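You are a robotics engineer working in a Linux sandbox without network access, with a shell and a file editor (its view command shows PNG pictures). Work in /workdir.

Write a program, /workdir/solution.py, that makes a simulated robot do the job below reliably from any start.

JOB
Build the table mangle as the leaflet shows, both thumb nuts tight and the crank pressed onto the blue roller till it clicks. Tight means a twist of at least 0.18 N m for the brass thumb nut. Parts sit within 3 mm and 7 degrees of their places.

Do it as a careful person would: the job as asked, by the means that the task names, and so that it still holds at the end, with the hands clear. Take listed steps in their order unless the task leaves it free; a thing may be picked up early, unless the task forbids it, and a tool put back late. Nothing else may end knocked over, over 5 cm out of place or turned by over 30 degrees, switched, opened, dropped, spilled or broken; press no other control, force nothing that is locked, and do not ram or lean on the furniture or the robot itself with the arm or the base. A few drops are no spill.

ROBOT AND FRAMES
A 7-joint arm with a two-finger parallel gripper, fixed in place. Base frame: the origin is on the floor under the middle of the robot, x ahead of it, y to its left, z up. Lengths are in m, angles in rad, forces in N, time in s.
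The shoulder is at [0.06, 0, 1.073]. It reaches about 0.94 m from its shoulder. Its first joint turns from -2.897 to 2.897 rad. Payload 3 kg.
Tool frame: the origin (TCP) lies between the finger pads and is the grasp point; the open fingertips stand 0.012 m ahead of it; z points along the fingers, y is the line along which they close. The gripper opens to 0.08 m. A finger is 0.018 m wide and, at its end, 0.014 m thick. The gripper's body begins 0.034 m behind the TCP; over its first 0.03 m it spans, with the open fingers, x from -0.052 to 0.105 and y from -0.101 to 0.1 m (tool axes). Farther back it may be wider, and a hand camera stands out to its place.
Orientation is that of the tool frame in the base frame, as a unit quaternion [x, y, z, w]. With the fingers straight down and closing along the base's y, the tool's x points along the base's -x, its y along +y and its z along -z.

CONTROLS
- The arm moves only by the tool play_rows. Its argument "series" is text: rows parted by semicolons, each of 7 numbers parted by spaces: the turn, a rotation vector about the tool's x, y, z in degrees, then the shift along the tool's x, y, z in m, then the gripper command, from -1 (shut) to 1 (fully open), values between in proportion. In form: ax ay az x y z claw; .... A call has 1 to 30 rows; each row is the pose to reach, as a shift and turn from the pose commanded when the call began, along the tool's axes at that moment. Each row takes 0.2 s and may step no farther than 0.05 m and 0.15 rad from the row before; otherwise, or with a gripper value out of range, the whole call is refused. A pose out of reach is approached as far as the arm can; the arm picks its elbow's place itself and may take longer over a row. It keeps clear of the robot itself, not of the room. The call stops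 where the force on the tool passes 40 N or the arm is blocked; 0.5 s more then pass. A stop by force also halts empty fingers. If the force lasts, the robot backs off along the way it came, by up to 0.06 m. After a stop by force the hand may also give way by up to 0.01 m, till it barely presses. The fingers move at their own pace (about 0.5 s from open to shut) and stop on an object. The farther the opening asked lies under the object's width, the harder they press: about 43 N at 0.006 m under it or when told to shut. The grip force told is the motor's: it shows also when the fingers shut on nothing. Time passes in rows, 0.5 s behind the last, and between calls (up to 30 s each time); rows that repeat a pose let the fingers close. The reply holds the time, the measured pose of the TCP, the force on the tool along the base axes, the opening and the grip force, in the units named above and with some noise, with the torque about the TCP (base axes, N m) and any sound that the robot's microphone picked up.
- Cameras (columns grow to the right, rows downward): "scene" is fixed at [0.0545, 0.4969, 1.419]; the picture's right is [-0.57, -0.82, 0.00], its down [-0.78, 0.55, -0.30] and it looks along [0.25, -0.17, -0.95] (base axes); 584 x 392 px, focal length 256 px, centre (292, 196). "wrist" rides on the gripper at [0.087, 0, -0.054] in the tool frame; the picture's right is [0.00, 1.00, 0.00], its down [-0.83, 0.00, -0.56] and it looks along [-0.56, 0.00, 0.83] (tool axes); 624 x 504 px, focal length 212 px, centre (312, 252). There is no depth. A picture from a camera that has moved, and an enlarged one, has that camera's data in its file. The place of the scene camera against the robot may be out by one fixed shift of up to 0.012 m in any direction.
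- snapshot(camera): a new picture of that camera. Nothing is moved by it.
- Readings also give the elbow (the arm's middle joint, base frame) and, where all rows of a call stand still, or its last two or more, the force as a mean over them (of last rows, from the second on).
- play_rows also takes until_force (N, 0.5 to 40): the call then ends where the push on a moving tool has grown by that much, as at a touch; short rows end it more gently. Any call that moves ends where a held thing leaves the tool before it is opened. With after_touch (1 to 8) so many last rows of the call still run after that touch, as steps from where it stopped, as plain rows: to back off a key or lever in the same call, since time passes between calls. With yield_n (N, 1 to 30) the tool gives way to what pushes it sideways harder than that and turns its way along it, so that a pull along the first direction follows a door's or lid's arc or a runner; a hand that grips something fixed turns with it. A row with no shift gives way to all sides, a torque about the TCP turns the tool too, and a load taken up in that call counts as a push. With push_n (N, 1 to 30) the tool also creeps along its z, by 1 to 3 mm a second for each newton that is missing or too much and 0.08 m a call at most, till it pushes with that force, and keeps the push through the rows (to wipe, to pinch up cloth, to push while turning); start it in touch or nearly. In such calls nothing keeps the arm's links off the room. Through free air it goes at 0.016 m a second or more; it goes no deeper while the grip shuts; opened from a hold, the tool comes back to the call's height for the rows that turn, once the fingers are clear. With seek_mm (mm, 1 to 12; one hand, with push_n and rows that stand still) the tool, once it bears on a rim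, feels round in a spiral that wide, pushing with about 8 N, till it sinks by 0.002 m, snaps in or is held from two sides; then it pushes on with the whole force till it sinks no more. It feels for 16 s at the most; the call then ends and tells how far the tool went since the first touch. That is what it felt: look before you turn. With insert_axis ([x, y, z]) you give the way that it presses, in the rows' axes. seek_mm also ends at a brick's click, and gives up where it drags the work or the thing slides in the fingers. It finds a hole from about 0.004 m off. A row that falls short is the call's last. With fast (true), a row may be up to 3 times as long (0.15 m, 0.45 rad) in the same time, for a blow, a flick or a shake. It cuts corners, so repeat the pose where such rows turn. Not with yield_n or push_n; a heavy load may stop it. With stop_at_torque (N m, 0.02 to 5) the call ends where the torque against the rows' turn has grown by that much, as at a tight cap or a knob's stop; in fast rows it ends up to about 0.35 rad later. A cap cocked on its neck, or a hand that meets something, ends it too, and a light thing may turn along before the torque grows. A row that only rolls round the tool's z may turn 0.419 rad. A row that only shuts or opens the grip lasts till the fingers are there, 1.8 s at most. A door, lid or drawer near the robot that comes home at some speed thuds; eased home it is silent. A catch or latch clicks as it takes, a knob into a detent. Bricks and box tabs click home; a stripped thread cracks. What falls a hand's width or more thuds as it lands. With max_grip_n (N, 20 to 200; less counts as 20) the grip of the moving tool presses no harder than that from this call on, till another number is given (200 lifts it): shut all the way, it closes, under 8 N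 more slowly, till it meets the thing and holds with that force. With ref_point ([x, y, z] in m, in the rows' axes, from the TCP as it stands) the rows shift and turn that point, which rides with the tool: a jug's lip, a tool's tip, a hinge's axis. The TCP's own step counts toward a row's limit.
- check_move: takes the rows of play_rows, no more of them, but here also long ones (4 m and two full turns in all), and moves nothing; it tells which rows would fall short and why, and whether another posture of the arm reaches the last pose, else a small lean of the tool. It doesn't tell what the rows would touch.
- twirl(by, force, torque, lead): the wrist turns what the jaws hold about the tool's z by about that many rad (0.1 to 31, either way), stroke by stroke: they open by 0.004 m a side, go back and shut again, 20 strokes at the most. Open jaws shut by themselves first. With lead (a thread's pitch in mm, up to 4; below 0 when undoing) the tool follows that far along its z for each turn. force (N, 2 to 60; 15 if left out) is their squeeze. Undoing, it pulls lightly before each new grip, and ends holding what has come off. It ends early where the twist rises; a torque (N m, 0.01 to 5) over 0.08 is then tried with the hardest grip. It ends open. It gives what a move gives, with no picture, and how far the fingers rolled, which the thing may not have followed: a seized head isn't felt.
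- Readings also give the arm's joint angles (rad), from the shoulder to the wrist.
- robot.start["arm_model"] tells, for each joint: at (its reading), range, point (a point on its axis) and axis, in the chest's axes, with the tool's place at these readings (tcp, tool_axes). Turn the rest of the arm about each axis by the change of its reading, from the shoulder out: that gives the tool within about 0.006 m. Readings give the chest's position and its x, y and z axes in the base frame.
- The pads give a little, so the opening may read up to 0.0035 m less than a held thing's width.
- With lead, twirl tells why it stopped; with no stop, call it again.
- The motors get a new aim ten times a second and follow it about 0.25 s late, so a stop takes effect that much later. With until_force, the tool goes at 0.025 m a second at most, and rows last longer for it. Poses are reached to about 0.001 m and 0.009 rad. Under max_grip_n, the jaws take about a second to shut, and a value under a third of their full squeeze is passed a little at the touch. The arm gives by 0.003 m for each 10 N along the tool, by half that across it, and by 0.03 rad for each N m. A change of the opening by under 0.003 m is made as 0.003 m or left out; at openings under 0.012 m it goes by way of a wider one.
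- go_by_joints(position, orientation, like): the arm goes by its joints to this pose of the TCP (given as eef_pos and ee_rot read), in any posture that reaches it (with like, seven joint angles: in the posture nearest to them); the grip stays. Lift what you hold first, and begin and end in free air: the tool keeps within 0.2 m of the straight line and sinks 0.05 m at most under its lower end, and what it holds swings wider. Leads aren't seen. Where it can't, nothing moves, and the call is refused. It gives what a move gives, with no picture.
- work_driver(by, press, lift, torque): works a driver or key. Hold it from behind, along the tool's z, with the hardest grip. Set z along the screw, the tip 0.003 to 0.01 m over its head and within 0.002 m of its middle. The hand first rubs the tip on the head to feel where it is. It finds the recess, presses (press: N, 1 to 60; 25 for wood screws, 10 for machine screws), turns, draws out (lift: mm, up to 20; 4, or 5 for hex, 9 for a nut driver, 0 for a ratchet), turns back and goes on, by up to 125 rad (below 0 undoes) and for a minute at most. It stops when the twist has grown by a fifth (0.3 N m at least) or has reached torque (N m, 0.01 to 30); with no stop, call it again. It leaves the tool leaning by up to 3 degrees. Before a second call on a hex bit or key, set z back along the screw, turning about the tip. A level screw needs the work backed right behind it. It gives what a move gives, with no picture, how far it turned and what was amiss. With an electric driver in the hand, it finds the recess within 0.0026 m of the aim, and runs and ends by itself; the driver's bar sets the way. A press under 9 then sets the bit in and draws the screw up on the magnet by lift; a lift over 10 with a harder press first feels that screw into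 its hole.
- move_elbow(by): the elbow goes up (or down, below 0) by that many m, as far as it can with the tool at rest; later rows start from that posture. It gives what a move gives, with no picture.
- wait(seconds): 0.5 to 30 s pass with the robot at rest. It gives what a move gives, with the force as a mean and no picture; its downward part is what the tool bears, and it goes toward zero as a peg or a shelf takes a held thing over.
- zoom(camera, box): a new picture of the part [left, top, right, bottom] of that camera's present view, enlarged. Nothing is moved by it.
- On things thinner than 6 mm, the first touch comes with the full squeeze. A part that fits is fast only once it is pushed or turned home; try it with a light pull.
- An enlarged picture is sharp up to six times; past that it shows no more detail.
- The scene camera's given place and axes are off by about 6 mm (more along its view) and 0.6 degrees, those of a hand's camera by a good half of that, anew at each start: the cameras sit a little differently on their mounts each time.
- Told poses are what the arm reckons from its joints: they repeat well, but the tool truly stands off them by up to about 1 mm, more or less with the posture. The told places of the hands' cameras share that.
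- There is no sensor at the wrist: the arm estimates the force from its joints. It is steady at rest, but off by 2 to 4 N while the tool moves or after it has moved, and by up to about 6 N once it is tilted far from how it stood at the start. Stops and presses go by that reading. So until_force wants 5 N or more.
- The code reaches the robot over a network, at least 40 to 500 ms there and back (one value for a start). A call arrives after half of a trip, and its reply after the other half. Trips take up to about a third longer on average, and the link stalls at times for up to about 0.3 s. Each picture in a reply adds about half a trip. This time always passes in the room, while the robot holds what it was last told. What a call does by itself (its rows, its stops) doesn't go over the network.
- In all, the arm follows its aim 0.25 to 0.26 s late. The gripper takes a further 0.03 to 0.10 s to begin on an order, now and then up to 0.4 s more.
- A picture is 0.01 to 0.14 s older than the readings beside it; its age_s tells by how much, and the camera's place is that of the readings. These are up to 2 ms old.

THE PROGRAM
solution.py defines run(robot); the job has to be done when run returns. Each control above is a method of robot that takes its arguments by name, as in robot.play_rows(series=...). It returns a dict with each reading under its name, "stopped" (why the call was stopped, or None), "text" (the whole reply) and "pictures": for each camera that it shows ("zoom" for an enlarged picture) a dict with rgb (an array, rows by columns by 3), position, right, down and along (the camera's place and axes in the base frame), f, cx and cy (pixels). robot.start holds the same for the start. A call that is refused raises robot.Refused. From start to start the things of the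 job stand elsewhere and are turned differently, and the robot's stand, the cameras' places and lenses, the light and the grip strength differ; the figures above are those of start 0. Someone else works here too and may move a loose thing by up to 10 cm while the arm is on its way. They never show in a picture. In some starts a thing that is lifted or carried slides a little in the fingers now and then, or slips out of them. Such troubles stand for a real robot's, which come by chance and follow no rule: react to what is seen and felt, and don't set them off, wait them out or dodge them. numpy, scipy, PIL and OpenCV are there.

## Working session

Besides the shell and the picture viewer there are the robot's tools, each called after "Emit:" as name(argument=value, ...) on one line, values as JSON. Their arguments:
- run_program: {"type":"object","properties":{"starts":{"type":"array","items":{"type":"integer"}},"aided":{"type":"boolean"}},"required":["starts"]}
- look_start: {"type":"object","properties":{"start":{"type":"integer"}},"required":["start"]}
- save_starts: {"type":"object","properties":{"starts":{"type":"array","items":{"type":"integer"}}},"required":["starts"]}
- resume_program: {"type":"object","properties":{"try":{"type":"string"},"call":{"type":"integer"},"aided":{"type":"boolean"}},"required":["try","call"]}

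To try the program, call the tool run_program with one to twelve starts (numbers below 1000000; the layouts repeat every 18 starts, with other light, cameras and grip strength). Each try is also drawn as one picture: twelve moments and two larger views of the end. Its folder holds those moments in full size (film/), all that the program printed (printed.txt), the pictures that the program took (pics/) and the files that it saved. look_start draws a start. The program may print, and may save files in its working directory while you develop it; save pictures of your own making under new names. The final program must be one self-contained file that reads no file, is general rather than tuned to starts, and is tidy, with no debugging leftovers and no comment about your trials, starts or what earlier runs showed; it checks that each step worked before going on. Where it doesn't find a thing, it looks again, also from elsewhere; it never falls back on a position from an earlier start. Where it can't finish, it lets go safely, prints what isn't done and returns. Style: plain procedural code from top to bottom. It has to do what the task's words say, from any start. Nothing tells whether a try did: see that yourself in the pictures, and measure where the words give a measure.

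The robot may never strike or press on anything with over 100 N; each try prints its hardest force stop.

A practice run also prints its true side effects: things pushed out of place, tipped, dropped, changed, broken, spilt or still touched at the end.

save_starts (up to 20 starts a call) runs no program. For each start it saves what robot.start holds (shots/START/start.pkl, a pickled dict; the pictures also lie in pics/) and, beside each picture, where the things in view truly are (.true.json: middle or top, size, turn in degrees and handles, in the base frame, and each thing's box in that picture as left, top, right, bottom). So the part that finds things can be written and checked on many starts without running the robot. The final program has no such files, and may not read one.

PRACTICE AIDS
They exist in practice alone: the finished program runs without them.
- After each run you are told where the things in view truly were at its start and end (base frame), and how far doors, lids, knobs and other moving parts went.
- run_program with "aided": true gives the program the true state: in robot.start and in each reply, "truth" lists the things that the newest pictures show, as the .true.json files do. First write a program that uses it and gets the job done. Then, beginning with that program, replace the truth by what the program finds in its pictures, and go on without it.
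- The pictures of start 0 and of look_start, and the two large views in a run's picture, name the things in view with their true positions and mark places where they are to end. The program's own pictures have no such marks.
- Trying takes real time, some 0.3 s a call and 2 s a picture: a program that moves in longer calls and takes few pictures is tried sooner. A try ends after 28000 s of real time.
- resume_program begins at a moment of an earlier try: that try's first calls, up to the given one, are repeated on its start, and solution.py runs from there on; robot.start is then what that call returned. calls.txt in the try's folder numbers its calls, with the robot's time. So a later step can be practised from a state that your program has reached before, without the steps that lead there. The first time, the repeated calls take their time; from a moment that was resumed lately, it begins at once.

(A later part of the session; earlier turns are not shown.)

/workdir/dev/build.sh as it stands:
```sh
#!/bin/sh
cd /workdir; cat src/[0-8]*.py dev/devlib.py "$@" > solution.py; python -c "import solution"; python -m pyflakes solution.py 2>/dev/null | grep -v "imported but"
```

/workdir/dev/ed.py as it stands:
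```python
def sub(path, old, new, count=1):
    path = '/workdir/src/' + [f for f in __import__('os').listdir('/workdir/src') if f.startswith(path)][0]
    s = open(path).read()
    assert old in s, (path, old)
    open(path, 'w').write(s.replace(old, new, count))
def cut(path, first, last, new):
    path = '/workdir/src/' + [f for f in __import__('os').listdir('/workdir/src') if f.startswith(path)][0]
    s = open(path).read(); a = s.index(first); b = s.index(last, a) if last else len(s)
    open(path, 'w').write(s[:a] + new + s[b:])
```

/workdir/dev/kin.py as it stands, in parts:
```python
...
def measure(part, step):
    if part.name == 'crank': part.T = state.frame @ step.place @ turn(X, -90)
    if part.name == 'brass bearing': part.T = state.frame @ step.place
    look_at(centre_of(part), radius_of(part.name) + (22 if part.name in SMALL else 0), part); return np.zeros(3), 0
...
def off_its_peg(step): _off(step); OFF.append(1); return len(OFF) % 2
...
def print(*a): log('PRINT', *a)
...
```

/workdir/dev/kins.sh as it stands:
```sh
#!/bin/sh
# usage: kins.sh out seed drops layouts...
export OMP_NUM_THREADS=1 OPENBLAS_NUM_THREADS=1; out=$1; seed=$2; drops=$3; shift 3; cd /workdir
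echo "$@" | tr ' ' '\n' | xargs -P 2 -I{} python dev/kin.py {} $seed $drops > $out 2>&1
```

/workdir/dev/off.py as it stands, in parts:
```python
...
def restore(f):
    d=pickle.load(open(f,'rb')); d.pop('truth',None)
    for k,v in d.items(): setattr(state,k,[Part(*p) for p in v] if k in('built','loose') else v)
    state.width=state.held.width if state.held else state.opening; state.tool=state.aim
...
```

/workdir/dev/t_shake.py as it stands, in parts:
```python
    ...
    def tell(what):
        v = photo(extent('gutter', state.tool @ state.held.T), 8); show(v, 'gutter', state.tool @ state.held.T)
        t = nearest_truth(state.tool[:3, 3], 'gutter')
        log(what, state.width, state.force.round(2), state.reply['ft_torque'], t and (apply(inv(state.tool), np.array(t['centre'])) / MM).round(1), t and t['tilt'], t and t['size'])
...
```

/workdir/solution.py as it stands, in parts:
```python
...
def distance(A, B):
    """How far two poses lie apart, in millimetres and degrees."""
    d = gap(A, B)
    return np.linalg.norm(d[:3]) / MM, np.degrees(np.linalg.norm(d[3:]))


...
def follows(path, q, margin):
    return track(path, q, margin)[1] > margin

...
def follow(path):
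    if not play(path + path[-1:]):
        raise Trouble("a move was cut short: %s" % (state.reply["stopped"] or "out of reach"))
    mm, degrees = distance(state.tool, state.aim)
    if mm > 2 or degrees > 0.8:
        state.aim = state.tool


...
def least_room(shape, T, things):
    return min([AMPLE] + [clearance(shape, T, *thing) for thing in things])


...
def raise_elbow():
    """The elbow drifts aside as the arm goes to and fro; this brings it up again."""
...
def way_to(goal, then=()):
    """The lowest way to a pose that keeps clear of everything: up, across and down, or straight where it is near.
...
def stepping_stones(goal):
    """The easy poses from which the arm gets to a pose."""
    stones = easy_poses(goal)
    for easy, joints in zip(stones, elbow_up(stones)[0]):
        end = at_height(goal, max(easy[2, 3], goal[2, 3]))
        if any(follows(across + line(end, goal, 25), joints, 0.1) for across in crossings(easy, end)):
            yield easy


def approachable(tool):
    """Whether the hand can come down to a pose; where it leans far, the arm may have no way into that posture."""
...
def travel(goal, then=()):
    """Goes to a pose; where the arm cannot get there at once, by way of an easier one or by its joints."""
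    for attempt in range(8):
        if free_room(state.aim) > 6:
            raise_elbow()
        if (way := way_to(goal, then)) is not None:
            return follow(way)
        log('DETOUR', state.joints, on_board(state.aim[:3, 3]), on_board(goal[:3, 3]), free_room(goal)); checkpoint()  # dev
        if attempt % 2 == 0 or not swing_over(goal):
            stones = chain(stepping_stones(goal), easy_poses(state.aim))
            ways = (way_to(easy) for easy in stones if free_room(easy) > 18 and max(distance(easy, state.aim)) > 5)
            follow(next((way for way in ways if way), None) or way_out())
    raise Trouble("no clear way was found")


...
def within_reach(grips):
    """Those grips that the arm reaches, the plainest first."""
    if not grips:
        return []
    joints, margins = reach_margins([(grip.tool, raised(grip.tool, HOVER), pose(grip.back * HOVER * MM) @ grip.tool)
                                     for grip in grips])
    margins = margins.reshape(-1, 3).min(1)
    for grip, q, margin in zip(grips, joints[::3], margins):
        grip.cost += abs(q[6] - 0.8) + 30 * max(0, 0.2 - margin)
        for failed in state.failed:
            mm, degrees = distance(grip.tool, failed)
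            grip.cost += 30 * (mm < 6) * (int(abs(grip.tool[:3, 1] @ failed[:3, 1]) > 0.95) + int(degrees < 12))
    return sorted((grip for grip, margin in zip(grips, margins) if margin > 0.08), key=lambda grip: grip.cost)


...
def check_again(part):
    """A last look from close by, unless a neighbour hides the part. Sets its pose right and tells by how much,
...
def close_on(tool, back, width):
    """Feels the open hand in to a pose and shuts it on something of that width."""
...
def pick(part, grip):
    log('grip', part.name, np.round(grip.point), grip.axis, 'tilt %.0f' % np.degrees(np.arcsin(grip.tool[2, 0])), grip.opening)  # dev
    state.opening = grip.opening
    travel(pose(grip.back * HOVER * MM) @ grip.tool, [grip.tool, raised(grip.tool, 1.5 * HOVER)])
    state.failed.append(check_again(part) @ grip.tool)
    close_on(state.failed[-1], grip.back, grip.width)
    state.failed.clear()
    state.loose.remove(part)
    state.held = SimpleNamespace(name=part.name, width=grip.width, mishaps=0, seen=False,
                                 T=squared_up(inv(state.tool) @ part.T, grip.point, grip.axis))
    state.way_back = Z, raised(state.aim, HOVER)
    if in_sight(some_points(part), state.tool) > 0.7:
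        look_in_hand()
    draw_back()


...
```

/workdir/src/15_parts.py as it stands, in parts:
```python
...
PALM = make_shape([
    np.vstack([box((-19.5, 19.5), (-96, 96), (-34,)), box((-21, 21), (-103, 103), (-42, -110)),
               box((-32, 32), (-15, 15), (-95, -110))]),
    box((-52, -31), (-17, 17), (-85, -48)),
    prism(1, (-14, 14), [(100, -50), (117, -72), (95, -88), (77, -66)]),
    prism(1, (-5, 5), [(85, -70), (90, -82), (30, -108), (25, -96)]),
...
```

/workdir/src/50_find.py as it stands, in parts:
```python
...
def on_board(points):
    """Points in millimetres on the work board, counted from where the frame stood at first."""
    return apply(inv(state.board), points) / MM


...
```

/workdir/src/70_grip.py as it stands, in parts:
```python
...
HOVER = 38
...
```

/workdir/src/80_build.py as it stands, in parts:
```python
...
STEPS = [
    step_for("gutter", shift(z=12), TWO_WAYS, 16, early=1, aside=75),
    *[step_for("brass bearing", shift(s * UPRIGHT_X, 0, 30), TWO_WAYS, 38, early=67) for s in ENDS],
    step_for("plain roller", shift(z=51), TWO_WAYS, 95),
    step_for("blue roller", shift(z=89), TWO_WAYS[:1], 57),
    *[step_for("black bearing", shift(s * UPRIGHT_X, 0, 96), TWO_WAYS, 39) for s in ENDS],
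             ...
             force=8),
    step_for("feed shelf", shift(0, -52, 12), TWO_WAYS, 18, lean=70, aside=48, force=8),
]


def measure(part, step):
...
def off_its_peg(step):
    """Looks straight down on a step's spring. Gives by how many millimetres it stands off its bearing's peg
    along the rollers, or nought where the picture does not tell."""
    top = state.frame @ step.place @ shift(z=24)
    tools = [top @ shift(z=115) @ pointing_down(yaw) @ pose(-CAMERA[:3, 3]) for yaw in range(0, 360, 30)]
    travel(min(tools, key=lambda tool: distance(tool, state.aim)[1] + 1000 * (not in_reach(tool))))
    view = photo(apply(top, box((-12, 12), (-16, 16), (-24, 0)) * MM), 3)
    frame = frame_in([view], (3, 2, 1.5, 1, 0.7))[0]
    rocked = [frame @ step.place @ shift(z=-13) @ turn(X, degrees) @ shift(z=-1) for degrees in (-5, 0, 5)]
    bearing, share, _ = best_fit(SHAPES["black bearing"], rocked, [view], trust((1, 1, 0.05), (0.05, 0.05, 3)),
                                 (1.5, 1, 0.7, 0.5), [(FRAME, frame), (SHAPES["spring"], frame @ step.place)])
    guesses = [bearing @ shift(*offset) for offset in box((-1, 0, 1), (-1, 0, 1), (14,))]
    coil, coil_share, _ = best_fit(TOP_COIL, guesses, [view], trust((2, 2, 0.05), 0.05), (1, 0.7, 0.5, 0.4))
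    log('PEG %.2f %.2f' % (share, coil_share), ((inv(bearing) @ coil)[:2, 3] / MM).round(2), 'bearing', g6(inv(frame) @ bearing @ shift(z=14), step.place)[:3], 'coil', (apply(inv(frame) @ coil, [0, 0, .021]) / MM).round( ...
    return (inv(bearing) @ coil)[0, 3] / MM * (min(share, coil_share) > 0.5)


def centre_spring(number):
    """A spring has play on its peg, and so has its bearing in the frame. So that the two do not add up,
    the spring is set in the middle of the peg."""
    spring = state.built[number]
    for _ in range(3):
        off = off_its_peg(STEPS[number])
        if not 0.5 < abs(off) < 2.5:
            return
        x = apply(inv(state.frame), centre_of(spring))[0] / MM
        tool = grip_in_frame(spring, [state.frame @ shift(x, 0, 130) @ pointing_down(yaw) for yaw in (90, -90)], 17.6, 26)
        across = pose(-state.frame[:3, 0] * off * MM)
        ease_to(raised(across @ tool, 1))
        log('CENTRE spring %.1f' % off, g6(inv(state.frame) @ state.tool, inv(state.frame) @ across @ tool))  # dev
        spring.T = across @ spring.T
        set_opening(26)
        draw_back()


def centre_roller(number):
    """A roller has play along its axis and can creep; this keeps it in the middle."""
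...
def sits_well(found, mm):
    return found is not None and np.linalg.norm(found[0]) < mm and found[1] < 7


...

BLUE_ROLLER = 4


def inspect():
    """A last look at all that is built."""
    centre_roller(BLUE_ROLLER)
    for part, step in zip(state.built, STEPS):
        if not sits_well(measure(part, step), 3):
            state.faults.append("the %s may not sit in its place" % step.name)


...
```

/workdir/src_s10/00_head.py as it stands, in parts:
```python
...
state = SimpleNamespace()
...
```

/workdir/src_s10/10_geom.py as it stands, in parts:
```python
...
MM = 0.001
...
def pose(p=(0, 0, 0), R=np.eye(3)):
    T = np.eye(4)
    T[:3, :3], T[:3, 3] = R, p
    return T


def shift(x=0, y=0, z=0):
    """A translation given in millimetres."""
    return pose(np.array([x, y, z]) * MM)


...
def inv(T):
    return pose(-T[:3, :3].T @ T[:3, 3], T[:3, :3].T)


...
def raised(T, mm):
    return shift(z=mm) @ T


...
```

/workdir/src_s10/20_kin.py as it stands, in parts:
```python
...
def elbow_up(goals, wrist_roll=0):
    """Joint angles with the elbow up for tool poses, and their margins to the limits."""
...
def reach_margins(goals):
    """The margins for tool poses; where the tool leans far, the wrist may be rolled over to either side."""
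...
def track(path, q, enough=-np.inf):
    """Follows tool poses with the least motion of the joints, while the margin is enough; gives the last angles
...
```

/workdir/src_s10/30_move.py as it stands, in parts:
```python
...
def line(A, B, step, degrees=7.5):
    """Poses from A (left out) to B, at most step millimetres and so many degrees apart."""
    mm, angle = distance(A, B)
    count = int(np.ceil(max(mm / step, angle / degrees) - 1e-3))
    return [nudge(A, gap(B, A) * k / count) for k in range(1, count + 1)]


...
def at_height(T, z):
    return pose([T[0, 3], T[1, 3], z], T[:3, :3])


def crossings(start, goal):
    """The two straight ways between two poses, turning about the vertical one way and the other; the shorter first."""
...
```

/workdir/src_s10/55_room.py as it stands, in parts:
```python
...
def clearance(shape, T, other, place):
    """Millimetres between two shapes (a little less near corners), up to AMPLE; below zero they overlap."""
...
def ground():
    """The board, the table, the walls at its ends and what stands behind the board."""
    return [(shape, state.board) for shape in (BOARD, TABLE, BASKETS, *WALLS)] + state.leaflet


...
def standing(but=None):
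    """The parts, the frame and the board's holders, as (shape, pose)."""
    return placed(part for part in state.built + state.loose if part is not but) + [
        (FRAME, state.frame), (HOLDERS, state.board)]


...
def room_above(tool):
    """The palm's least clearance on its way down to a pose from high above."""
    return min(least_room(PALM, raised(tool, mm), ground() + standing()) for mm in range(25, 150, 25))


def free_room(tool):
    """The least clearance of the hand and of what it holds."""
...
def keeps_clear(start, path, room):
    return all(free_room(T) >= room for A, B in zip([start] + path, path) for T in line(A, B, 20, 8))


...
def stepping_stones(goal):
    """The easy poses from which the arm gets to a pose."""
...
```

```bash
cd /workdir; cat > /tmp/e2.py <<'EOF'
exec(open('/workdir/dev/ed.py').read())
sub('80', '''    """Looks straight down on a step's spring. Gives by how many millimetres it stands off its bearing's peg
    along the rollers, or nought where the picture does not tell."""''', '''    """Looks straight down on a step's spring. Gives by how many millimetres, along the rollers, it stands off its
    bearing's peg and off its place in the frame; noughts where the picture does not tell."""''')
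sub('80', '''    return (inv(bearing) @ coil)[0, 3] / MM * (min(share, coil_share) > 0.5)''',
 '''    return [(inv(T) @ coil)[0, 3] / MM * (min(share, coil_share) > 0.5) for T in (bearing, frame @ step.place)]''')
sub('80', '''    """A spring has play on its peg, and so has its bearing in the frame. So that the two do not add up,
    the spring is set in the middle of the peg."""
    spring = state.built[number]
    for _ in range(3):
        off = off_its_peg(STEPS[number])
        if not 0.5 < abs(off) < 2.5:
            return
''', '''    """A spring has play on its peg, and so has its bearing in the frame. Where the two add up,
    the spring is set back on the peg."""
    spring = state.built[number]
    for _ in range(2):
        off, in_all = off_its_peg(STEPS[number])
        if not 0.4 < abs(off) < 2.5 or in_all * np.sign(off) < 1.2:
            return
''')
sub('80', '''for yaw in (90, -90)], 17.6, 26)
        across = pose(-state.frame[:3, 0] * off * MM)''', '''for yaw in (90, -90)], 17.2, 26)
        across = pose(-state.frame[:3, 0] * (off + 0.3 * np.sign(off)) * MM)''')
sub('80', '''    """A last look at all that is built."""
    centre_roller(BLUE_ROLLER)
    for part, step in zip(state.built, STEPS):
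        if not sits_well(measure(part, step), 3):''', '''    """A last look at all that is built, but for the springs, which are shut in under the top bar."""
    centre_roller(BLUE_ROLLER)
    for part, step in zip(state.built, STEPS):
        if step.name != "spring" and not sits_well(measure(part, step), 3):''')
sub('80', '''BLUE_ROLLER = 4


def inspect''', '''def inspect''')
sub('80', '''lean=70, aside=48, force=8),
]
''', '''lean=70, aside=48, force=8),
]
BLUE_ROLLER = [step.name for step in STEPS].index("blue roller")
''')
EOF
python /tmp/e2.py; cat dev/kin.py
```

```text
"""offline planning test: python dev/kin.py layout [seed] [drops]"""
exec(open('/workdir/dev/off.py').read())
import sys, traceback
L = int(sys.argv[1]); seed = int(sys.argv[2]) if len(sys.argv) > 2 else 0; drops = int(sys.argv[3]) if len(sys.argv) > 3 else 0
rng = np.random.default_rng(seed * 100 + L); LOG = []
def log(*a):
    s = ' '.join(map(str, a)); LOG.append(s)
    if os.environ.get('V'): print(s)
def settle(name, T):
    pts = SHAPES[name]['corners']; com = np.mean([s.mean(0) for s in SHAPES[name]['solids'][:1]], 0) if name in ('top bar', 'feed shelf', 'thumb nut') else middle_of(name)
    if name == 'black bearing': com = np.array([0, 0, .008])
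    if name == 'crank': com = np.array([.022, .028, 0])
    eq = ConvexHull(pts).equations; d = -T[2, :3]
    for _ in range(30):
        t = -(eq[:, :3] @ com + eq[:, 3]) / np.maximum(eq[:, :3] @ d, 1e-9); d = eq[t.argmin(), :3]
    R = Rotation.align_vectors([-Z], [T[:3, :3] @ d])[0].as_matrix()
    T2 = pose(R=R) @ T
    if name.endswith('roller'): T2 = turn(Z, heading(T2[:, 0]))
    if name == 'spring' and T2[2, 2] < -.5: T2 = T2 @ turn(X, 180)
    return resting(name, T2, apply(T, middle_of(name)))
S = pickle.load(open(f'/workdir/shots/{L}/start.pkl', 'rb'))
things = {}
for cam in 'scene', 'wrist':
    for t in json.load(open(f'/workdir/shots/{L}/pics/000_{cam}.true.json'))['things']: things[(t['name'], tuple(t['centre']))] = t
class Refused(Exception): pass
class Fake:
    start = S; Refused = Refused; w = None; n = 0
    def reply(s, T, q, width, **k):
        return dict({'eef_pos': T[:3, 3], 'ee_rot': Rotation.from_matrix(T[:3, :3]).as_quat(), 'joint angles': q, 'grip_width': width * MM, 'ft_force': [0, 0, 0], 'ft_torque': [0, 0, .5 * (state.opening == 0)], 'text': 'heard: snap\n' * (len(state.built) == 12 and not state.heard), 'stopped': None}, **k)
    def play_rows(s, series, **o):
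        rows = [np.array(r.split(), float) for r in series.split(';')]; q = state.joints; T = state.aim
        for r in rows:
            T1 = state.aim @ pose(r[3:6], Rotation.from_rotvec(np.radians(r[:3])).as_matrix())
            mm, dg = distance(T, T1); assert mm < 50.01 and dg < 8.6, (mm, dg)
            q1, m = track([T1], q); s.n += 1
            if m < -0.0: log('!! LIMIT', q1.round(2), on_board(T1[:3, 3]).round()); return s.reply(T, q, state.width, text='out of reach')
            q, T = q1, T1
            room = least_room(PALM, T, ground() + [(FRAME, state.frame)] + placed(state.built + state.loose))
            if room < 0.5: log('!! PALM %.1f' % room, on_board(T[:3, 3]).round())
            if state.held and drops and 'until_force' not in o and len(rows) > 2 and rng.random() < drops / 450:
                name = state.held.name; P = T @ state.held.T; h = on_board(P[:3, 3])[2]
                for _ in range(200):
                    spot = apply(P, middle_of(name)) + np.r_[rng.normal(0, (10 + h / 4 + _) * MM, 2), 0]
                    R = pose(R=Rotation.from_rotvec(rng.normal(0, min(h / 100, 2) * (1 if name in SMALL or name == 'crank' else .25), 3)).as_matrix()) @ P
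                    Q = settle(name, pose(spot - R[:3, :3] @ middle_of(name), R[:3, :3]))
                    if least_room(SHAPES[name], Q, standing() + ground()[2:]) > -1 and on_board(spot)[1] > -300: break
                HIDDEN.append(Part(name, Q)); log('!  DROP', name, on_board(spot).round(), 'lean %.0f' % lean_of(name, Q))
                return s.reply(T, q, 0, stopped='left', text='left the tool')
        return s.reply(T, q, max(state.opening, s.w) if state.opening == 0 else state.opening)
    def move_elbow(s, by): return s.reply(state.aim, elbow_up(state.aim)[0][0], state.width)
    def go_by_joints(s, position, orientation, like): log('!  SWING', np.round(like, 1), state.joints.round(1)); return s.reply(pose(position, Rotation.from_quat(orientation).as_matrix()), np.array(like), state.width)
    def wait(s, seconds): return s.reply(state.aim, state.joints, state.width)
    def twirl(s, **k): return s.reply(state.aim, state.joints, 38, stopped='twist')
robot = Fake(); begin(robot)
F = [t for t in things.values() if 'frame' in t['name']][0]
state.frame = state.board = pose([*F['centre'][:2], .729]) @ turn(Z, F['yaw']) @ shift(0, 9, 0)
state.leaflet = [(LEAFLET_STAND, state.board @ shift(40, 110, -9))]
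HIDDEN = []
for t in things.values():
    n = NAME.get(t['name'], t['name'])
    if n not in SHAPES: continue
    R = turn(Z, t['yaw'] + 90 * n.endswith('roller'))
    if n == 'blue roller': R = state.frame @ turn(Z, 0); R = pose(R=R[:3, :3])
    if n == 'crank': R = turn(Z, t['yaw'] + 90 * seed) @ turn(X, 180 * (seed % 2))
    elif not n.endswith('roller'): R = R @ turn(X if n != 'top bar' else Y, t['tilt'])
    T = resting(n, R, np.array(t['centre'])); HIDDEN.append(Part(n, T))
names = [s.name for s in STEPS]
for p in HIDDEN: names.remove(p.name)
for n in names:
    while True:
        T = resting(n, turn(Z, rng.uniform(0, 360)), apply(state.board, np.array([rng.uniform(-380, 100), rng.uniform(-260, -100), 0]) * MM))
        if least_room(SHAPES[n], T, placed(HIDDEN)) > 8: HIDDEN.append(Part(n, T)); break
def photo(*a): return SimpleNamespace(camera=state.tool @ CAMERA, screens=[])
def find_frame(): glide(state.board @ shift(0, -60, 290) @ pointing_down(-90))
def survey():
    state.opening = 80; survey_views((0, -70, 70)[state.surveys % 3]); state.surveys += 1
    while HIDDEN:
        p = HIDDEN.pop()
        if p.name not in LARGE: look_at(centre_of(p), 36, needed=False)
        state.loose.append(p)
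    state.unfound = missing()
def locate(part):
    look_at(centre_of(part), radius_of(part.name) + 10, part)
    if getattr(part, 'seen', 0) == 0 and part in PUT: part.T = settle(part.name, part.T); log('   lies', part.name, 'lean %.0f' % lean_of(part.name, part.T)); PUT.remove(part)
    return True
PUT = []; _put = put_down
def put_down(): _put(); PUT.append(state.loose[-1])
def check_again(part): return np.eye(4)
def look_in_hand(): pass
def frame_from_here(m, f): return f
_close = close_on
def close_on(tool, back, width): robot.w = width; _close(tool, back, width)
def measure(part, step):
    if part.name == 'crank': part.T = state.frame @ step.place @ turn(X, -90)
    if part.name == 'brass bearing': part.T = state.frame @ step.place
    look_at(centre_of(part), radius_of(part.name) + (22 if part.name in SMALL else 0), part); return np.zeros(3), 0
def standing_out(v): return None
def frame_in(*a): return state.frame, 1
def fit(shape, T, *a, **k): return T, 1, None
def best_fit(shape, G, *a, **k): return G[0], 1, None
def search(*a): return []
def show(*a): pass
def keep_views(*a): pass
_off = off_its_peg
def off_its_peg(step): _off(step); OFF.append(1); return len(OFF) % 2
OFF = []
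def after_slip(step): state.slipped = None
def print(*a): log('PRINT', *a)
def checkpoint(*a):
    if 'DETOUR' in (LOG or [''])[-1] or 'TROUBLE' in (LOG or [''])[-1]:
        d = {k: getattr(state, k) for k in ('mount','frame','aim','opening','focal','arm','shoulder','way_back','faults','surveys','unfound','joints','leaflet','board')}
        d.update(built=[(p.name, p.T) for p in state.built], loose=[(p.name, p.T) for p in state.loose], held=state.held, goal=GOAL[-1])
        pickle.dump(d, open(f'/tmp/kin_{L}_{seed}.pkl', 'wb'))
        if sum('no clear way' in s or 'cannot get' in s or 'no free' in s for s in LOG if s.startswith('TROUBLE')) > 0: raise Exception('stuck ' + [s for s in LOG if s.startswith('=====')][-1])
GOAL = []; _travel = travel
def travel(g, *a): GOAL.append(g); _travel(g, *a)
import builtins; t0 = time.time()
def log(*a):
    s = ' '.join(map(str, a)); LOG.append(s)
    if os.environ.get('V'): builtins.print(s)
try:
    find_frame()
    for k in range(len(STEPS)):
        carry_out(k)
        if k in (4, 12): slide_roller(state.built[4], 0.5); follow_frame()
    inspect(); clear_hand(); res = 'OK'
except Trouble as e: res = 'FAIL %s' % e
except Exception: res = 'CRASH ' + traceback.format_exc()[-(700 if 'stuck' not in traceback.format_exc()[-60:] else 45):].strip()
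builtins.print('#', L, seed, res, 'rows', robot.n, 'cpu %.0f' % (time.time() - t0), 'detours', sum('DETOUR' in s for s in LOG), 'putdowns', [' '.join(s.split()[2:4]) for s in LOG if s.startswith('put down')],
    'seat', [float(s.split()[-1]) for s in LOG if s.startswith('seat room') and float(s.split()[-1]) < 4])
for s in [s for s in LOG if s.startswith('!') or s.startswith('TROUBLE') and 'slipped' not in s][:5]: builtins.print('     ', s[:150])
```

```bash
cd /workdir; sed -i 's/return len(OFF) % 2$/return [len(OFF) % 2, 2]/' dev/kin.py; unset V; time sh dev/kins.sh /tmp/k1 0 0 0 1 2 3 4 5 6 7 8 9 10 11 12 13 14 15 16 17; cat /tmp/k1
```

```text
Still running in the background as job /tmp/bash_jobs.1000/1db08a69987f (pid 7035).
```

```bash
cat /tmp/k1 | cut -c1-220
```

```text
# 1 0 OK rows 2284 cpu 82 detours 0 putdowns [] seat [3.9]
# 0 0 OK rows 2349 cpu 88 detours 1 putdowns ['thumb nut'] seat []
# 3 0 OK rows 2359 cpu 90 detours 1 putdowns ['thumb nut'] seat []
# 2 0 OK rows 2567 cpu 135 detours 0 putdowns ['feed shelf', 'brass bearing', 'black bearing', 'thumb nut'] seat []
# 4 0 OK rows 2413 cpu 99 detours 0 putdowns ['brass bearing'] seat []
# 5 0 OK rows 2516 cpu 97 detours 1 putdowns ['black bearing', 'black bearing'] seat []
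# 6 0 OK rows 2402 cpu 88 detours 1 putdowns ['thumb nut', 'feed shelf'] seat []
# 7 0 OK rows 2281 cpu 80 detours 0 putdowns [] seat []
# 8 0 OK rows 2461 cpu 85 detours 0 putdowns ['black bearing'] seat []
# 9 0 OK rows 2360 cpu 94 detours 1 putdowns ['black bearing'] seat []
# 10 0 OK rows 2462 cpu 86 detours 1 putdowns ['black bearing', 'black bearing'] seat []
# 11 0 OK rows 2505 cpu 115 detours 0 putdowns ['brass bearing', 'black bearing', 'spring ['] seat []
# 12 0 OK rows 2427 cpu 100 detours 0 putdowns ['black bearing', 'thumb nut'] seat []
# 13 0 OK rows 2251 cpu 86 detours 1 putdowns ['thumb nut'] seat []
# 14 0 OK rows 2448 cpu 85 detours 0 putdowns ['crank ['] seat [3.0]
# 15 0 OK rows 2437 cpu 94 detours 0 putdowns ['brass bearing', 'feed shelf'] seat [3.9]
# 16 0 OK rows 2377 cpu 98 detours 0 putdowns ['brass bearing', 'thumb nut'] seat [3.9]
      !! PALM -0.1 [-422. -173.   43.]
# 17 0 CRASH ^^^^^^^
Exception: stuck ===== 13 feed shelf rows 2050 cpu 88 detours 8 putdowns [] seat []
      TROUBLE no clear way was found
```

```bash
cd /workdir; V=1 OMP_NUM_THREADS=1 python dev/kin.py 17 0 0 > /tmp/k17 2>&1; grep -v "^feel\|^gripped\|^elbow\|^TWIST\|^twirl" /tmp/k17 | cut -c1-200 | tail -70; cat src/20_kin.py
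```

```text
===== 0 gutter
grip gutter [47.  0. 20.] [0. 1. 0.] tilt 8 69.4
seat room 5.8
===== 1 brass bearing
grip brass bearing [ 0 -3  7] [1. 0. 0.] tilt 10 37
seat room 6.1
===== 2 brass bearing
grip brass bearing [ 0 -3  7] [1. 0. 0.] tilt 10 37
seat room 6.4
===== 3 plain roller
grip plain roller [-31   0   0] [0. 1. 0.] tilt -8 52
seat room 7.0
===== 4 blue roller
grip blue roller [0 0 0] [0. 1. 0.] tilt 16 52
seat room 12.0
whole frame 1.00 [0. 0. 0. 0. 0. 0.]
===== 5 black bearing
grip black bearing [ 0.  0. 29.] [1. 0. 0.] tilt -10 23
seat room 4.2
===== 6 black bearing
grip black bearing [ 0.  0. 29.] [1. 0. 0.] tilt 10 23
seat room 4.2
===== 7 spring
grip spring [ 0  0 21] [-0.38  0.92  0.  ] tilt 0 31.2
seat room 6.9
PEG 1.00 1.00 [-1. -1.] bearing [-0.    1.13 -0.05] coil [-101.    2.  131.]
CENTRE spring 1.0 [ 0. -0.  1.  0. -0. -0.]
PEG 1.00 1.00 [-1. -1.] bearing [-0.    1.13 -0.05] coil [-101.    2.  131.]
===== 8 spring
grip spring [ 0  0 21] [0.38 0.92 0.  ] tilt 0 31.2
seat room 6.9
PEG 1.00 1.00 [-1. -1.] bearing [ 0.    1.13 -0.05] coil [ 99.   2. 131.]
CENTRE spring 1.0 [-0.  0.  1.  0. -0. -0.]
PEG 1.00 1.00 [-1. -1.] bearing [ 0.    1.13 -0.05] coil [ 99.   2. 131.]
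===== 9 top bar
grip top bar [ 0.  0. 22.] [0. 1. 0.] tilt 0 27.8
seat room 11.9
===== 10 thumb nut
grip thumb nut [ 0.  0. 10.] [0.71 0.71 0.  ] tilt 0 39
seat room 12.0
===== 11 thumb nut
grip thumb nut [ 0.  0. 10.] [-0.97  0.26  0.  ] tilt 0 39
seat room 12.0
===== 12 crank
grip crank [1 0 0] [0. 1. 0.] tilt 22 36
seat room 7.2
whole frame 1.00 [0. 0. 0. 0. 0. 0.]
===== 13 feed shelf
grip feed shelf [65. -0. 29.] [-0.91  0.42  0.  ] tilt 62 30
DETOUR [-0.24  0.26  0.13  2.33 -0.06  0.55 -0.07] [-355.78 -215.66  137.49] [-389.42 -236.47   46.84] 5.648887211408875
DETOUR [-0.2   0.13  0.16  2.57 -0.05  0.45  0.03] [-337.14 -292.86  130.  ] [-389.42 -236.47   46.84] 4.235036312931383
DETOUR [-0.05  0.13  0.01  2.57 -0.    0.45  1.57] [-337.14 -292.86  130.  ] [-389.42 -236.47   46.84] 4.235036312931383
DETOUR [-0.2   0.13  0.16  2.57 -0.05  0.45  0.03] [-337.14 -292.86  130.  ] [-389.42 -236.47   46.84] 4.235036312931383
DETOUR [-0.05  0.13  0.01  2.57 -0.    0.45  1.57] [-337.14 -292.86  130.  ] [-389.42 -236.47   46.84] 4.235036312931383
DETOUR [-0.2   0.13  0.16  2.57 -0.05  0.45  0.03] [-337.14 -292.86  130.  ] [-389.42 -236.47   46.84] 4.235036312931383
DETOUR [-0.05  0.13  0.01  2.57 -0.    0.45  1.57] [-337.14 -292.86  130.  ] [-389.42 -236.47   46.84] 4.235036312931383
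DETOUR [-0.2   0.13  0.15  2.57 -0.05  0.45  0.03] [-337.14 -292.86  130.  ] [-389.42 -236.47   46.84] 4.235036312931383
PRINT Trying again: no clear way was found.
TROUBLE no clear way was found
# 17 0 CRASH ^^^^^^^
Exception: stuck ===== 13 feed shelf rows 2050 cpu 87 detours 8 putdowns [] seat []
      TROUBLE no clear way was found

# ---------------------------------------------------------------- the arm's kinematics

def arm_chain(q):
    """Tool poses, joint axes and points on them in the base frame, for rows of joint angles."""
    q = np.atleast_2d(q)
    arm = state.arm
    R, p = np.tile(np.eye(3), (len(q), 1, 1)), np.tile(arm["chest"], (len(q), 1))
    axes, points = [], []
    for j in range(7):
        axes.append(R @ arm["axis"][j])
        points.append(R @ arm["point"][j] + p)
        K = np.cross(np.eye(3), unit(arm["axis"][j]))
        a = (q[:, j] - arm["at"][j])[:, None, None]
        R = R @ (np.eye(3) + np.sin(a) * K + (1 - np.cos(a)) * (K @ K))
        p = points[-1] - R @ arm["point"][j]
    T = np.tile(np.eye(4), (len(q), 1, 1))
    T[:, :3, :3], T[:, :3, 3] = R @ arm["tool_axes"].T, R @ arm["tcp"] + p
    return T, np.stack(axes, 1), np.stack(points, 1)


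def solve_joints(goals, seeds, rounds=25, elbow=0.0):
    """Joint angles near the seeds for tool poses; also how far (rad) they stay from the joints' limits, which is
    below zero for a pose out of reach. The third joint moves as freely as elbow says."""
    goals = np.reshape(goals, (-1, 4, 4))
    q = np.array(np.broadcast_to(seeds, (len(goals), 7)), float)
    freedom = np.array([1, 1, elbow, 1, 1, 1, 1])[:, None]
    for _ in range(rounds):
        T, axes, points = arm_chain(q)
        spin = Rotation.from_matrix(goals[:, :3, :3] @ T[:, :3, :3].transpose(0, 2, 1)).as_rotvec()
        miss = np.c_[goals[:, :3, 3] - T[:, :3, 3], 0.3 * spin]
        J = np.concatenate([np.cross(axes, T[:, None, :3, 3] - points), 0.3 * axes], 2) * freedom
        step = np.linalg.solve(J @ J.transpose(0, 2, 1) + 2e-4 * np.eye(7), J @ miss[..., None])[..., 0]
        q += step * np.minimum(1, 0.5 / (np.abs(step).max(1, keepdims=True) + 1e-9))
        q[:, 3] = np.maximum(q[:, 3], 0.5)
    return q, np.where(np.linalg.norm(miss, axis=1) < 2 * MM, 1, -1)


def joint_margin(q):
    low, high = state.arm["range"].T
    return np.minimum(np.minimum(q - low, high - q).min(-1), q[..., 3] - 0.55)


def elbow_up(goals, wrist_roll=0):
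    """Joint angles with the elbow up for tool poses, and their margins to the limits."""
    goals = np.reshape(goals, (-1, 4, 4))
    wrist = goals[:, :3, 3] - 0.2 * goals[:, :3, 2] - state.shoulder
    seeds = np.tile([0, 0.4, 0, 2.0, wrist_roll, 0.75, 0], (len(goals), 1))
    seeds[:, 0] = np.arctan2(wrist[:, 1], wrist[:, 0])
    seeds[:, 6] = seeds[:, 0] - np.arctan2(-goals[:, 0, 1], goals[:, 1, 1]) - wrist_roll
    q, reached = solve_joints(goals, seeds)
    middle = state.arm["range"][6].mean()
    q[:, 6] = (q[:, 6] - middle + np.pi) % (2 * np.pi) + middle - np.pi
    return q, np.minimum(reached, joint_margin(q))


def reach_margins(goals):
    """The margins for tool poses; where the tool leans far, the wrist may be rolled over to either side."""
    goals = np.reshape(goals, (-1, 4, 4))
    q, margins = elbow_up(goals)
    for roll in (-2, 2) if (goals[:, 2, 2] > -0.6).any() else ():
        margins = np.maximum(margins, elbow_up(goals, roll)[1])
    return q, margins


def track(path, q, enough=-np.inf):
    """Follows tool poses with the least motion of the joints, while the margin is enough; gives the last angles
    and the least margin."""
    least = 1
    for goal in path:
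        (q,), (reached,) = solve_joints(goal, q, 4, 1)
        least = min(least, reached, joint_margin(q))
        if least <= enough:
            break
    return q, least


def follows(path, q, margin):
    return track(path, q, margin)[1] > margin
```

```bash
cd /workdir; cat > /tmp/d17.py <<'EOF'
exec(open('/workdir/dev/off.py').read())
restore('/tmp/kin_17_0.pkl'); goal=state.goal; state.failed=[]
print(on_board(goal[:3,3]), free_room(goal), state.opening, state.width)
things=ground()+standing()
print([round(clearance(PALM,goal,*t),1) for t in things])
print('room_above',room_above(goal))
q,m=reach_margins(goal); print(q,m, [elbow_up(goal,r) for r in (0,-2,2)])
then=[goal@shift(z=HOVER), raised(goal@shift(z=HOVER),1.5*HOVER)]
onward = [T for A, B in zip([goal, *then], then) for T in line(A, B, 15)]
for easy in stepping_stones(goal):
    j=elbow_up(easy)[0][0]
    print('stone',on_board(easy[:3,3]),j,free_room(easy))
    for z in np.arange(easy[2,3], state.board[2,3]+.36, .04):
        start,end=at_height(easy,z),at_height(goal,z); up,down=line(easy,start,30),line(end,goal,25)
        print('   z',round(z,2),[(round(track(up+a+down,j)[1],2),round(track(up+a+down+onward,j)[1],2),keeps_clear(start,a,16.5),keeps_clear(end,down,2.7)) for a in crossings(start,end)])
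EOF
python /tmp/d17.py
```

```text
[-389.42 -236.47   46.84] 4.235036312931383 30 30
[np.float64(23.5), 30, 30, np.float64(21.0), 30, 30, 30, 30, 30, 30, 30, 30, 30, 30, 30, 30, 30, 30, 30, 30, 30, 30]
room_above 21.000627870430332
[[ 0.23  0.62  0.    2.19 -1.55  1.06 -0.38]] [0.85] [(array([[ 0.23,  0.62,  0.  ,  2.19, -1.55,  1.06, -0.38]]), array([0.85])), (array([[ 0.23,  0.62,  0.  ,  2.19, -1.55,  1.06, -0.38]]), array([0.85])), (array([[ 0.4 ,  1.1 ,  0.  ,  1.75,  1.74, -1.11, -3.47]]), array([-0.53]))]
stone [-337.14 -292.86  130.  ] [-0.04  0.13  0.    2.57 -0.    0.45 -0.  ] 30
   z 0.86 [(np.float64(0.53), np.float64(0.53), False, True), (np.float64(-2.02), np.float64(-2.02), True, True)]
   z 0.9 [(np.float64(0.47), np.float64(0.47), False, True), (np.float64(-2.04), np.float64(-2.04), True, True)]
   z 0.94 [(np.float64(0.47), np.float64(0.47), False, True), (np.float64(-2.05), np.float64(-2.05), True, True)]
   z 0.98 [(np.float64(0.47), np.float64(0.47), False, True), (np.float64(-2.06), np.float64(-2.06), True, True)]
   z 1.02 [(np.float64(0.47), np.float64(0.47), False, True), (np.int64(-1), np.int64(-1), True, True)]
   z 1.06 [(np.float64(0.47), np.float64(0.47), False, True), (np.float64(-0.88), np.float64(-0.88), True, True)]
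stone [-337.14 -292.86  130.  ] [-0.04  0.13  0.    2.57 -0.    0.45  1.57] 30
   z 0.86 [(np.float64(-2.51), np.float64(-2.51), True, True), (np.float64(0.48), np.float64(0.48), False, True)]
   z 0.9 [(np.float64(-1.34), np.float64(-1.37), True, True), (np.float64(0.47), np.float64(0.47), False, True)]
   z 0.94 [(np.int64(-1), np.int64(-1), True, True), (np.float64(0.47), np.float64(0.47), False, True)]
   z 0.98 [(np.float64(-0.75), np.float64(-0.75), True, True), (np.float64(0.47), np.float64(0.47), False, True)]
   z 1.02 [(np.float64(-2.46), np.float64(-2.46), True, True), (np.float64(0.47), np.float64(0.47), False, True)]
   z 1.06 [(np.float64(-2.6), np.float64(-2.6), True, True), (np.float64(0.47), np.float64(0.47), False, True)]
stone [-337.14 -292.86  130.  ] [-0.04  0.13  0.    2.57 -0.    0.45 -1.57] 30
   z 0.86 [(np.float64(0.5), np.float64(0.5), True, True), (np.float64(-2.02), np.float64(-2.02), True, True)]
   z 0.9 [(np.float64(0.47), np.float64(0.47), True, True), (np.float64(-2.02), np.float64(-2.02), True, True)]
   z 0.94 [(np.float64(0.47), np.float64(0.47), True, True), (np.float64(-2.03), np.float64(-2.03), True, True)]
   z 0.98 [(np.float64(0.47), np.float64(0.47), True, True), (np.float64(-2.05), np.float64(-2.05), True, True)]
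   z 1.02 [(np.float64(0.47), np.float64(0.47), True, True), (np.float64(-2.52), np.float64(-2.52), True, True)]
   z 1.06 [(np.float64(0.47), np.float64(0.47), True, True), (np.float64(-0.58), np.float64(-0.59), True, True)]
stone [-371.14 -256.19  220.  ] [-0.04  0.04  0.    2.37 -0.    0.73 -0.  ] 30
   z 0.95 [(np.float64(0.7), np.float64(0.7), False, True), (np.float64(-2.08), np.float64(-2.08), True, True)]
   z 0.99 [(np.float64(0.68), np.float64(0.68), False, True), (np.float64(-2.09), np.float64(-2.09), True, True)]
   z 1.03 [(np.float64(0.69), np.float64(0.69), False, True), (np.float64(-1.02), np.float64(-1.02), True, True)]
   z 1.07 [(np.float64(0.69), np.float64(0.69), False, True), (np.float64(-2.27), np.float64(-2.27), True, True)]
stone [-371.14 -256.19  220.  ] [-0.04  0.04  0.    2.37 -0.    0.73  1.57] 30
   z 0.95 [(np.int64(-1), np.int64(-1), True, True), (np.float64(0.67), np.float64(0.67), False, True)]
   z 0.99 [(np.float64(-2.31), np.float64(-2.31), True, True), (np.float64(0.51), np.float64(0.51), False, True)]
   z 1.03 [(np.float64(-2.62), np.float64(-2.62), True, True), (np.float64(0.51), np.float64(0.51), False, True)]
   z 1.07 [(np.float64(-2.73), np.float64(-2.73), True, True), (np.float64(0.51), np.float64(0.51), False, True)]
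stone [-371.14 -256.19  220.  ] [-0.04  0.04  0.    2.37 -0.    0.73 -1.57] 30
   z 0.95 [(np.float64(0.67), np.float64(0.67), True, True), (np.float64(-2.05), np.float64(-2.05), True, True)]
   z 0.99 [(np.float64(0.68), np.float64(0.68), True, True), (np.float64(-2.07), np.float64(-2.07), True, True)]
   z 1.03 [(np.float64(0.69), np.float64(0.69), True, True), (np.float64(-2.45), np.float64(-2.45), True, True)]
   z 1.07 [(np.float64(0.69), np.float64(0.69), True, True), (np.int64(-1), np.int64(-1), True, True)]
stone [-330.34 -300.19  290.  ] [-0.04 -0.26  0.    2.5  -0.    0.9  -0.  ] 30
   z 1.02 [(np.float64(0.6), np.float64(0.6), False, True), (np.int64(-1), np.int64(-1), True, True)]
   z 1.06 [(np.float64(0.57), np.float64(0.57), False, True), (np.float64(-0.87), np.float64(-0.87), True, True)]
stone [-330.34 -300.19  290.  ] [-0.04 -0.26  0.    2.5  -0.    0.9   1.57] 30
   z 1.02 [(np.float64(-2.45), np.float64(-2.45), True, True), (np.float64(0.55), np.float64(0.55), False, True)]
   z 1.06 [(np.float64(-2.58), np.float64(-2.58), True, True), (np.float64(0.51), np.float64(0.51), False, True)]
stone [-330.34 -300.19  290.  ] [-0.04 -0.26  0.    2.5  -0.    0.9  -1.57] 30
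   z 1.02 [(np.float64(0.57), np.float64(0.57), True, True), (np.float64(-2.63), np.float64(-2.63), True, True)]
   z 1.06 [(np.float64(0.57), np.float64(0.57), True, True), (np.float64(-0.57), np.float64(-0.57), True, True)]
```

```bash
cd /workdir; cat > /tmp/e3.py <<'EOF'
exec(open('/workdir/dev/ed.py').read())
sub('55', '''        end = at_height(goal, max(easy[2, 3], goal[2, 3]))
        if any(follows(across + line(end, goal, 25), joints, 0.1) for across in crossings(easy, end)):
            yield easy
''', '''        end = at_height(goal, max(easy[2, 3], goal[2, 3]))
        room = min(18, least_room(PALM, end, ground()) - 1.5)
        if any(follows(across + line(end, goal, 25), joints, 0.1)
               and all(least_room(PALM, T, ground()) > room for T in across) for across in crossings(easy, end)):
            yield easy
''')
sub('55', '''    for attempt in range(8):
        if free_room(state.aim) > 6:
            raise_elbow()
        if (way := way_to(goal, then)) is not None:
            return follow(way)
''', '''    tried = []
    for attempt in range(8):
        if free_room(state.aim) > 6:
            raise_elbow()
        if (way := way_to(goal, then)) is not None:
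            return follow(way)
        tried.append(state.aim)
''')
sub('55', '''            ways = (way_to(easy) for easy in stones if free_room(easy) > 18 and max(distance(easy, state.aim)) > 5)
''', '''            ways = (way_to(easy) for easy in stones
                    if free_room(easy) > 18 and all(max(distance(easy, T)) > 5 for T in tried))
''')
sub('70', '''    """Those grips that the arm reaches, the plainest first."""''', '''    """Those grips that the arm reaches, the plainest first. A grip that has failed twice is left out."""''')
sub('70', '''        for failed in state.failed:
            mm, degrees = distance(grip.tool, failed)
            grip.cost += 30 * (mm < 6) * (int(abs(grip.tool[:3, 1] @ failed[:3, 1]) > 0.95) + int(degrees < 12))
    return sorted((grip for grip, margin in zip(grips, margins) if margin > 0.08), key=lambda grip: grip.cost)
''', '''        alike = [T for T in state.failed if distance(grip.tool, T)[0] < 6 and abs(grip.tool[:3, 1] @ T[:3, 1]) > 0.95]
        failures = sum(distance(grip.tool, T)[1] < 12 for T in alike)
        grip.cost += 30 * (len(alike) + failures) if margin > 0.08 and failures < 2 else np.inf
    return sorted((grip for grip in grips if grip.cost < np.inf), key=lambda grip: grip.cost)
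''')
sub('70', '''    travel(pose(grip.back * HOVER * MM) @ grip.tool, [grip.tool, raised(grip.tool, 1.5 * HOVER)])
    state.failed.append(check_again(part) @ grip.tool)
    close_on(state.failed[-1], grip.back, grip.width)
''', '''    state.failed.append(grip.tool)
    travel(pose(grip.back * HOVER * MM) @ grip.tool, [grip.tool, raised(grip.tool, 1.5 * HOVER)])
    close_on(check_again(part) @ grip.tool, grip.back, grip.width)
''')
EOF
python /tmp/e3.py; unset V; sh dev/kins.sh /tmp/k1 0 0 17 2; cat /tmp/k1; sh dev/build.sh; python -c "import ast;ast.parse(open('/workdir/solution.py').read())"; cp -r src src_s11
```

```text
# 17 0 OK rows 2257 cpu 80 detours 1 putdowns [] seat []
# 2 0 OK rows 2567 cpu 120 detours 0 putdowns ['feed shelf', 'brass bearing', 'black bearing', 'thumb nut'] seat []
```

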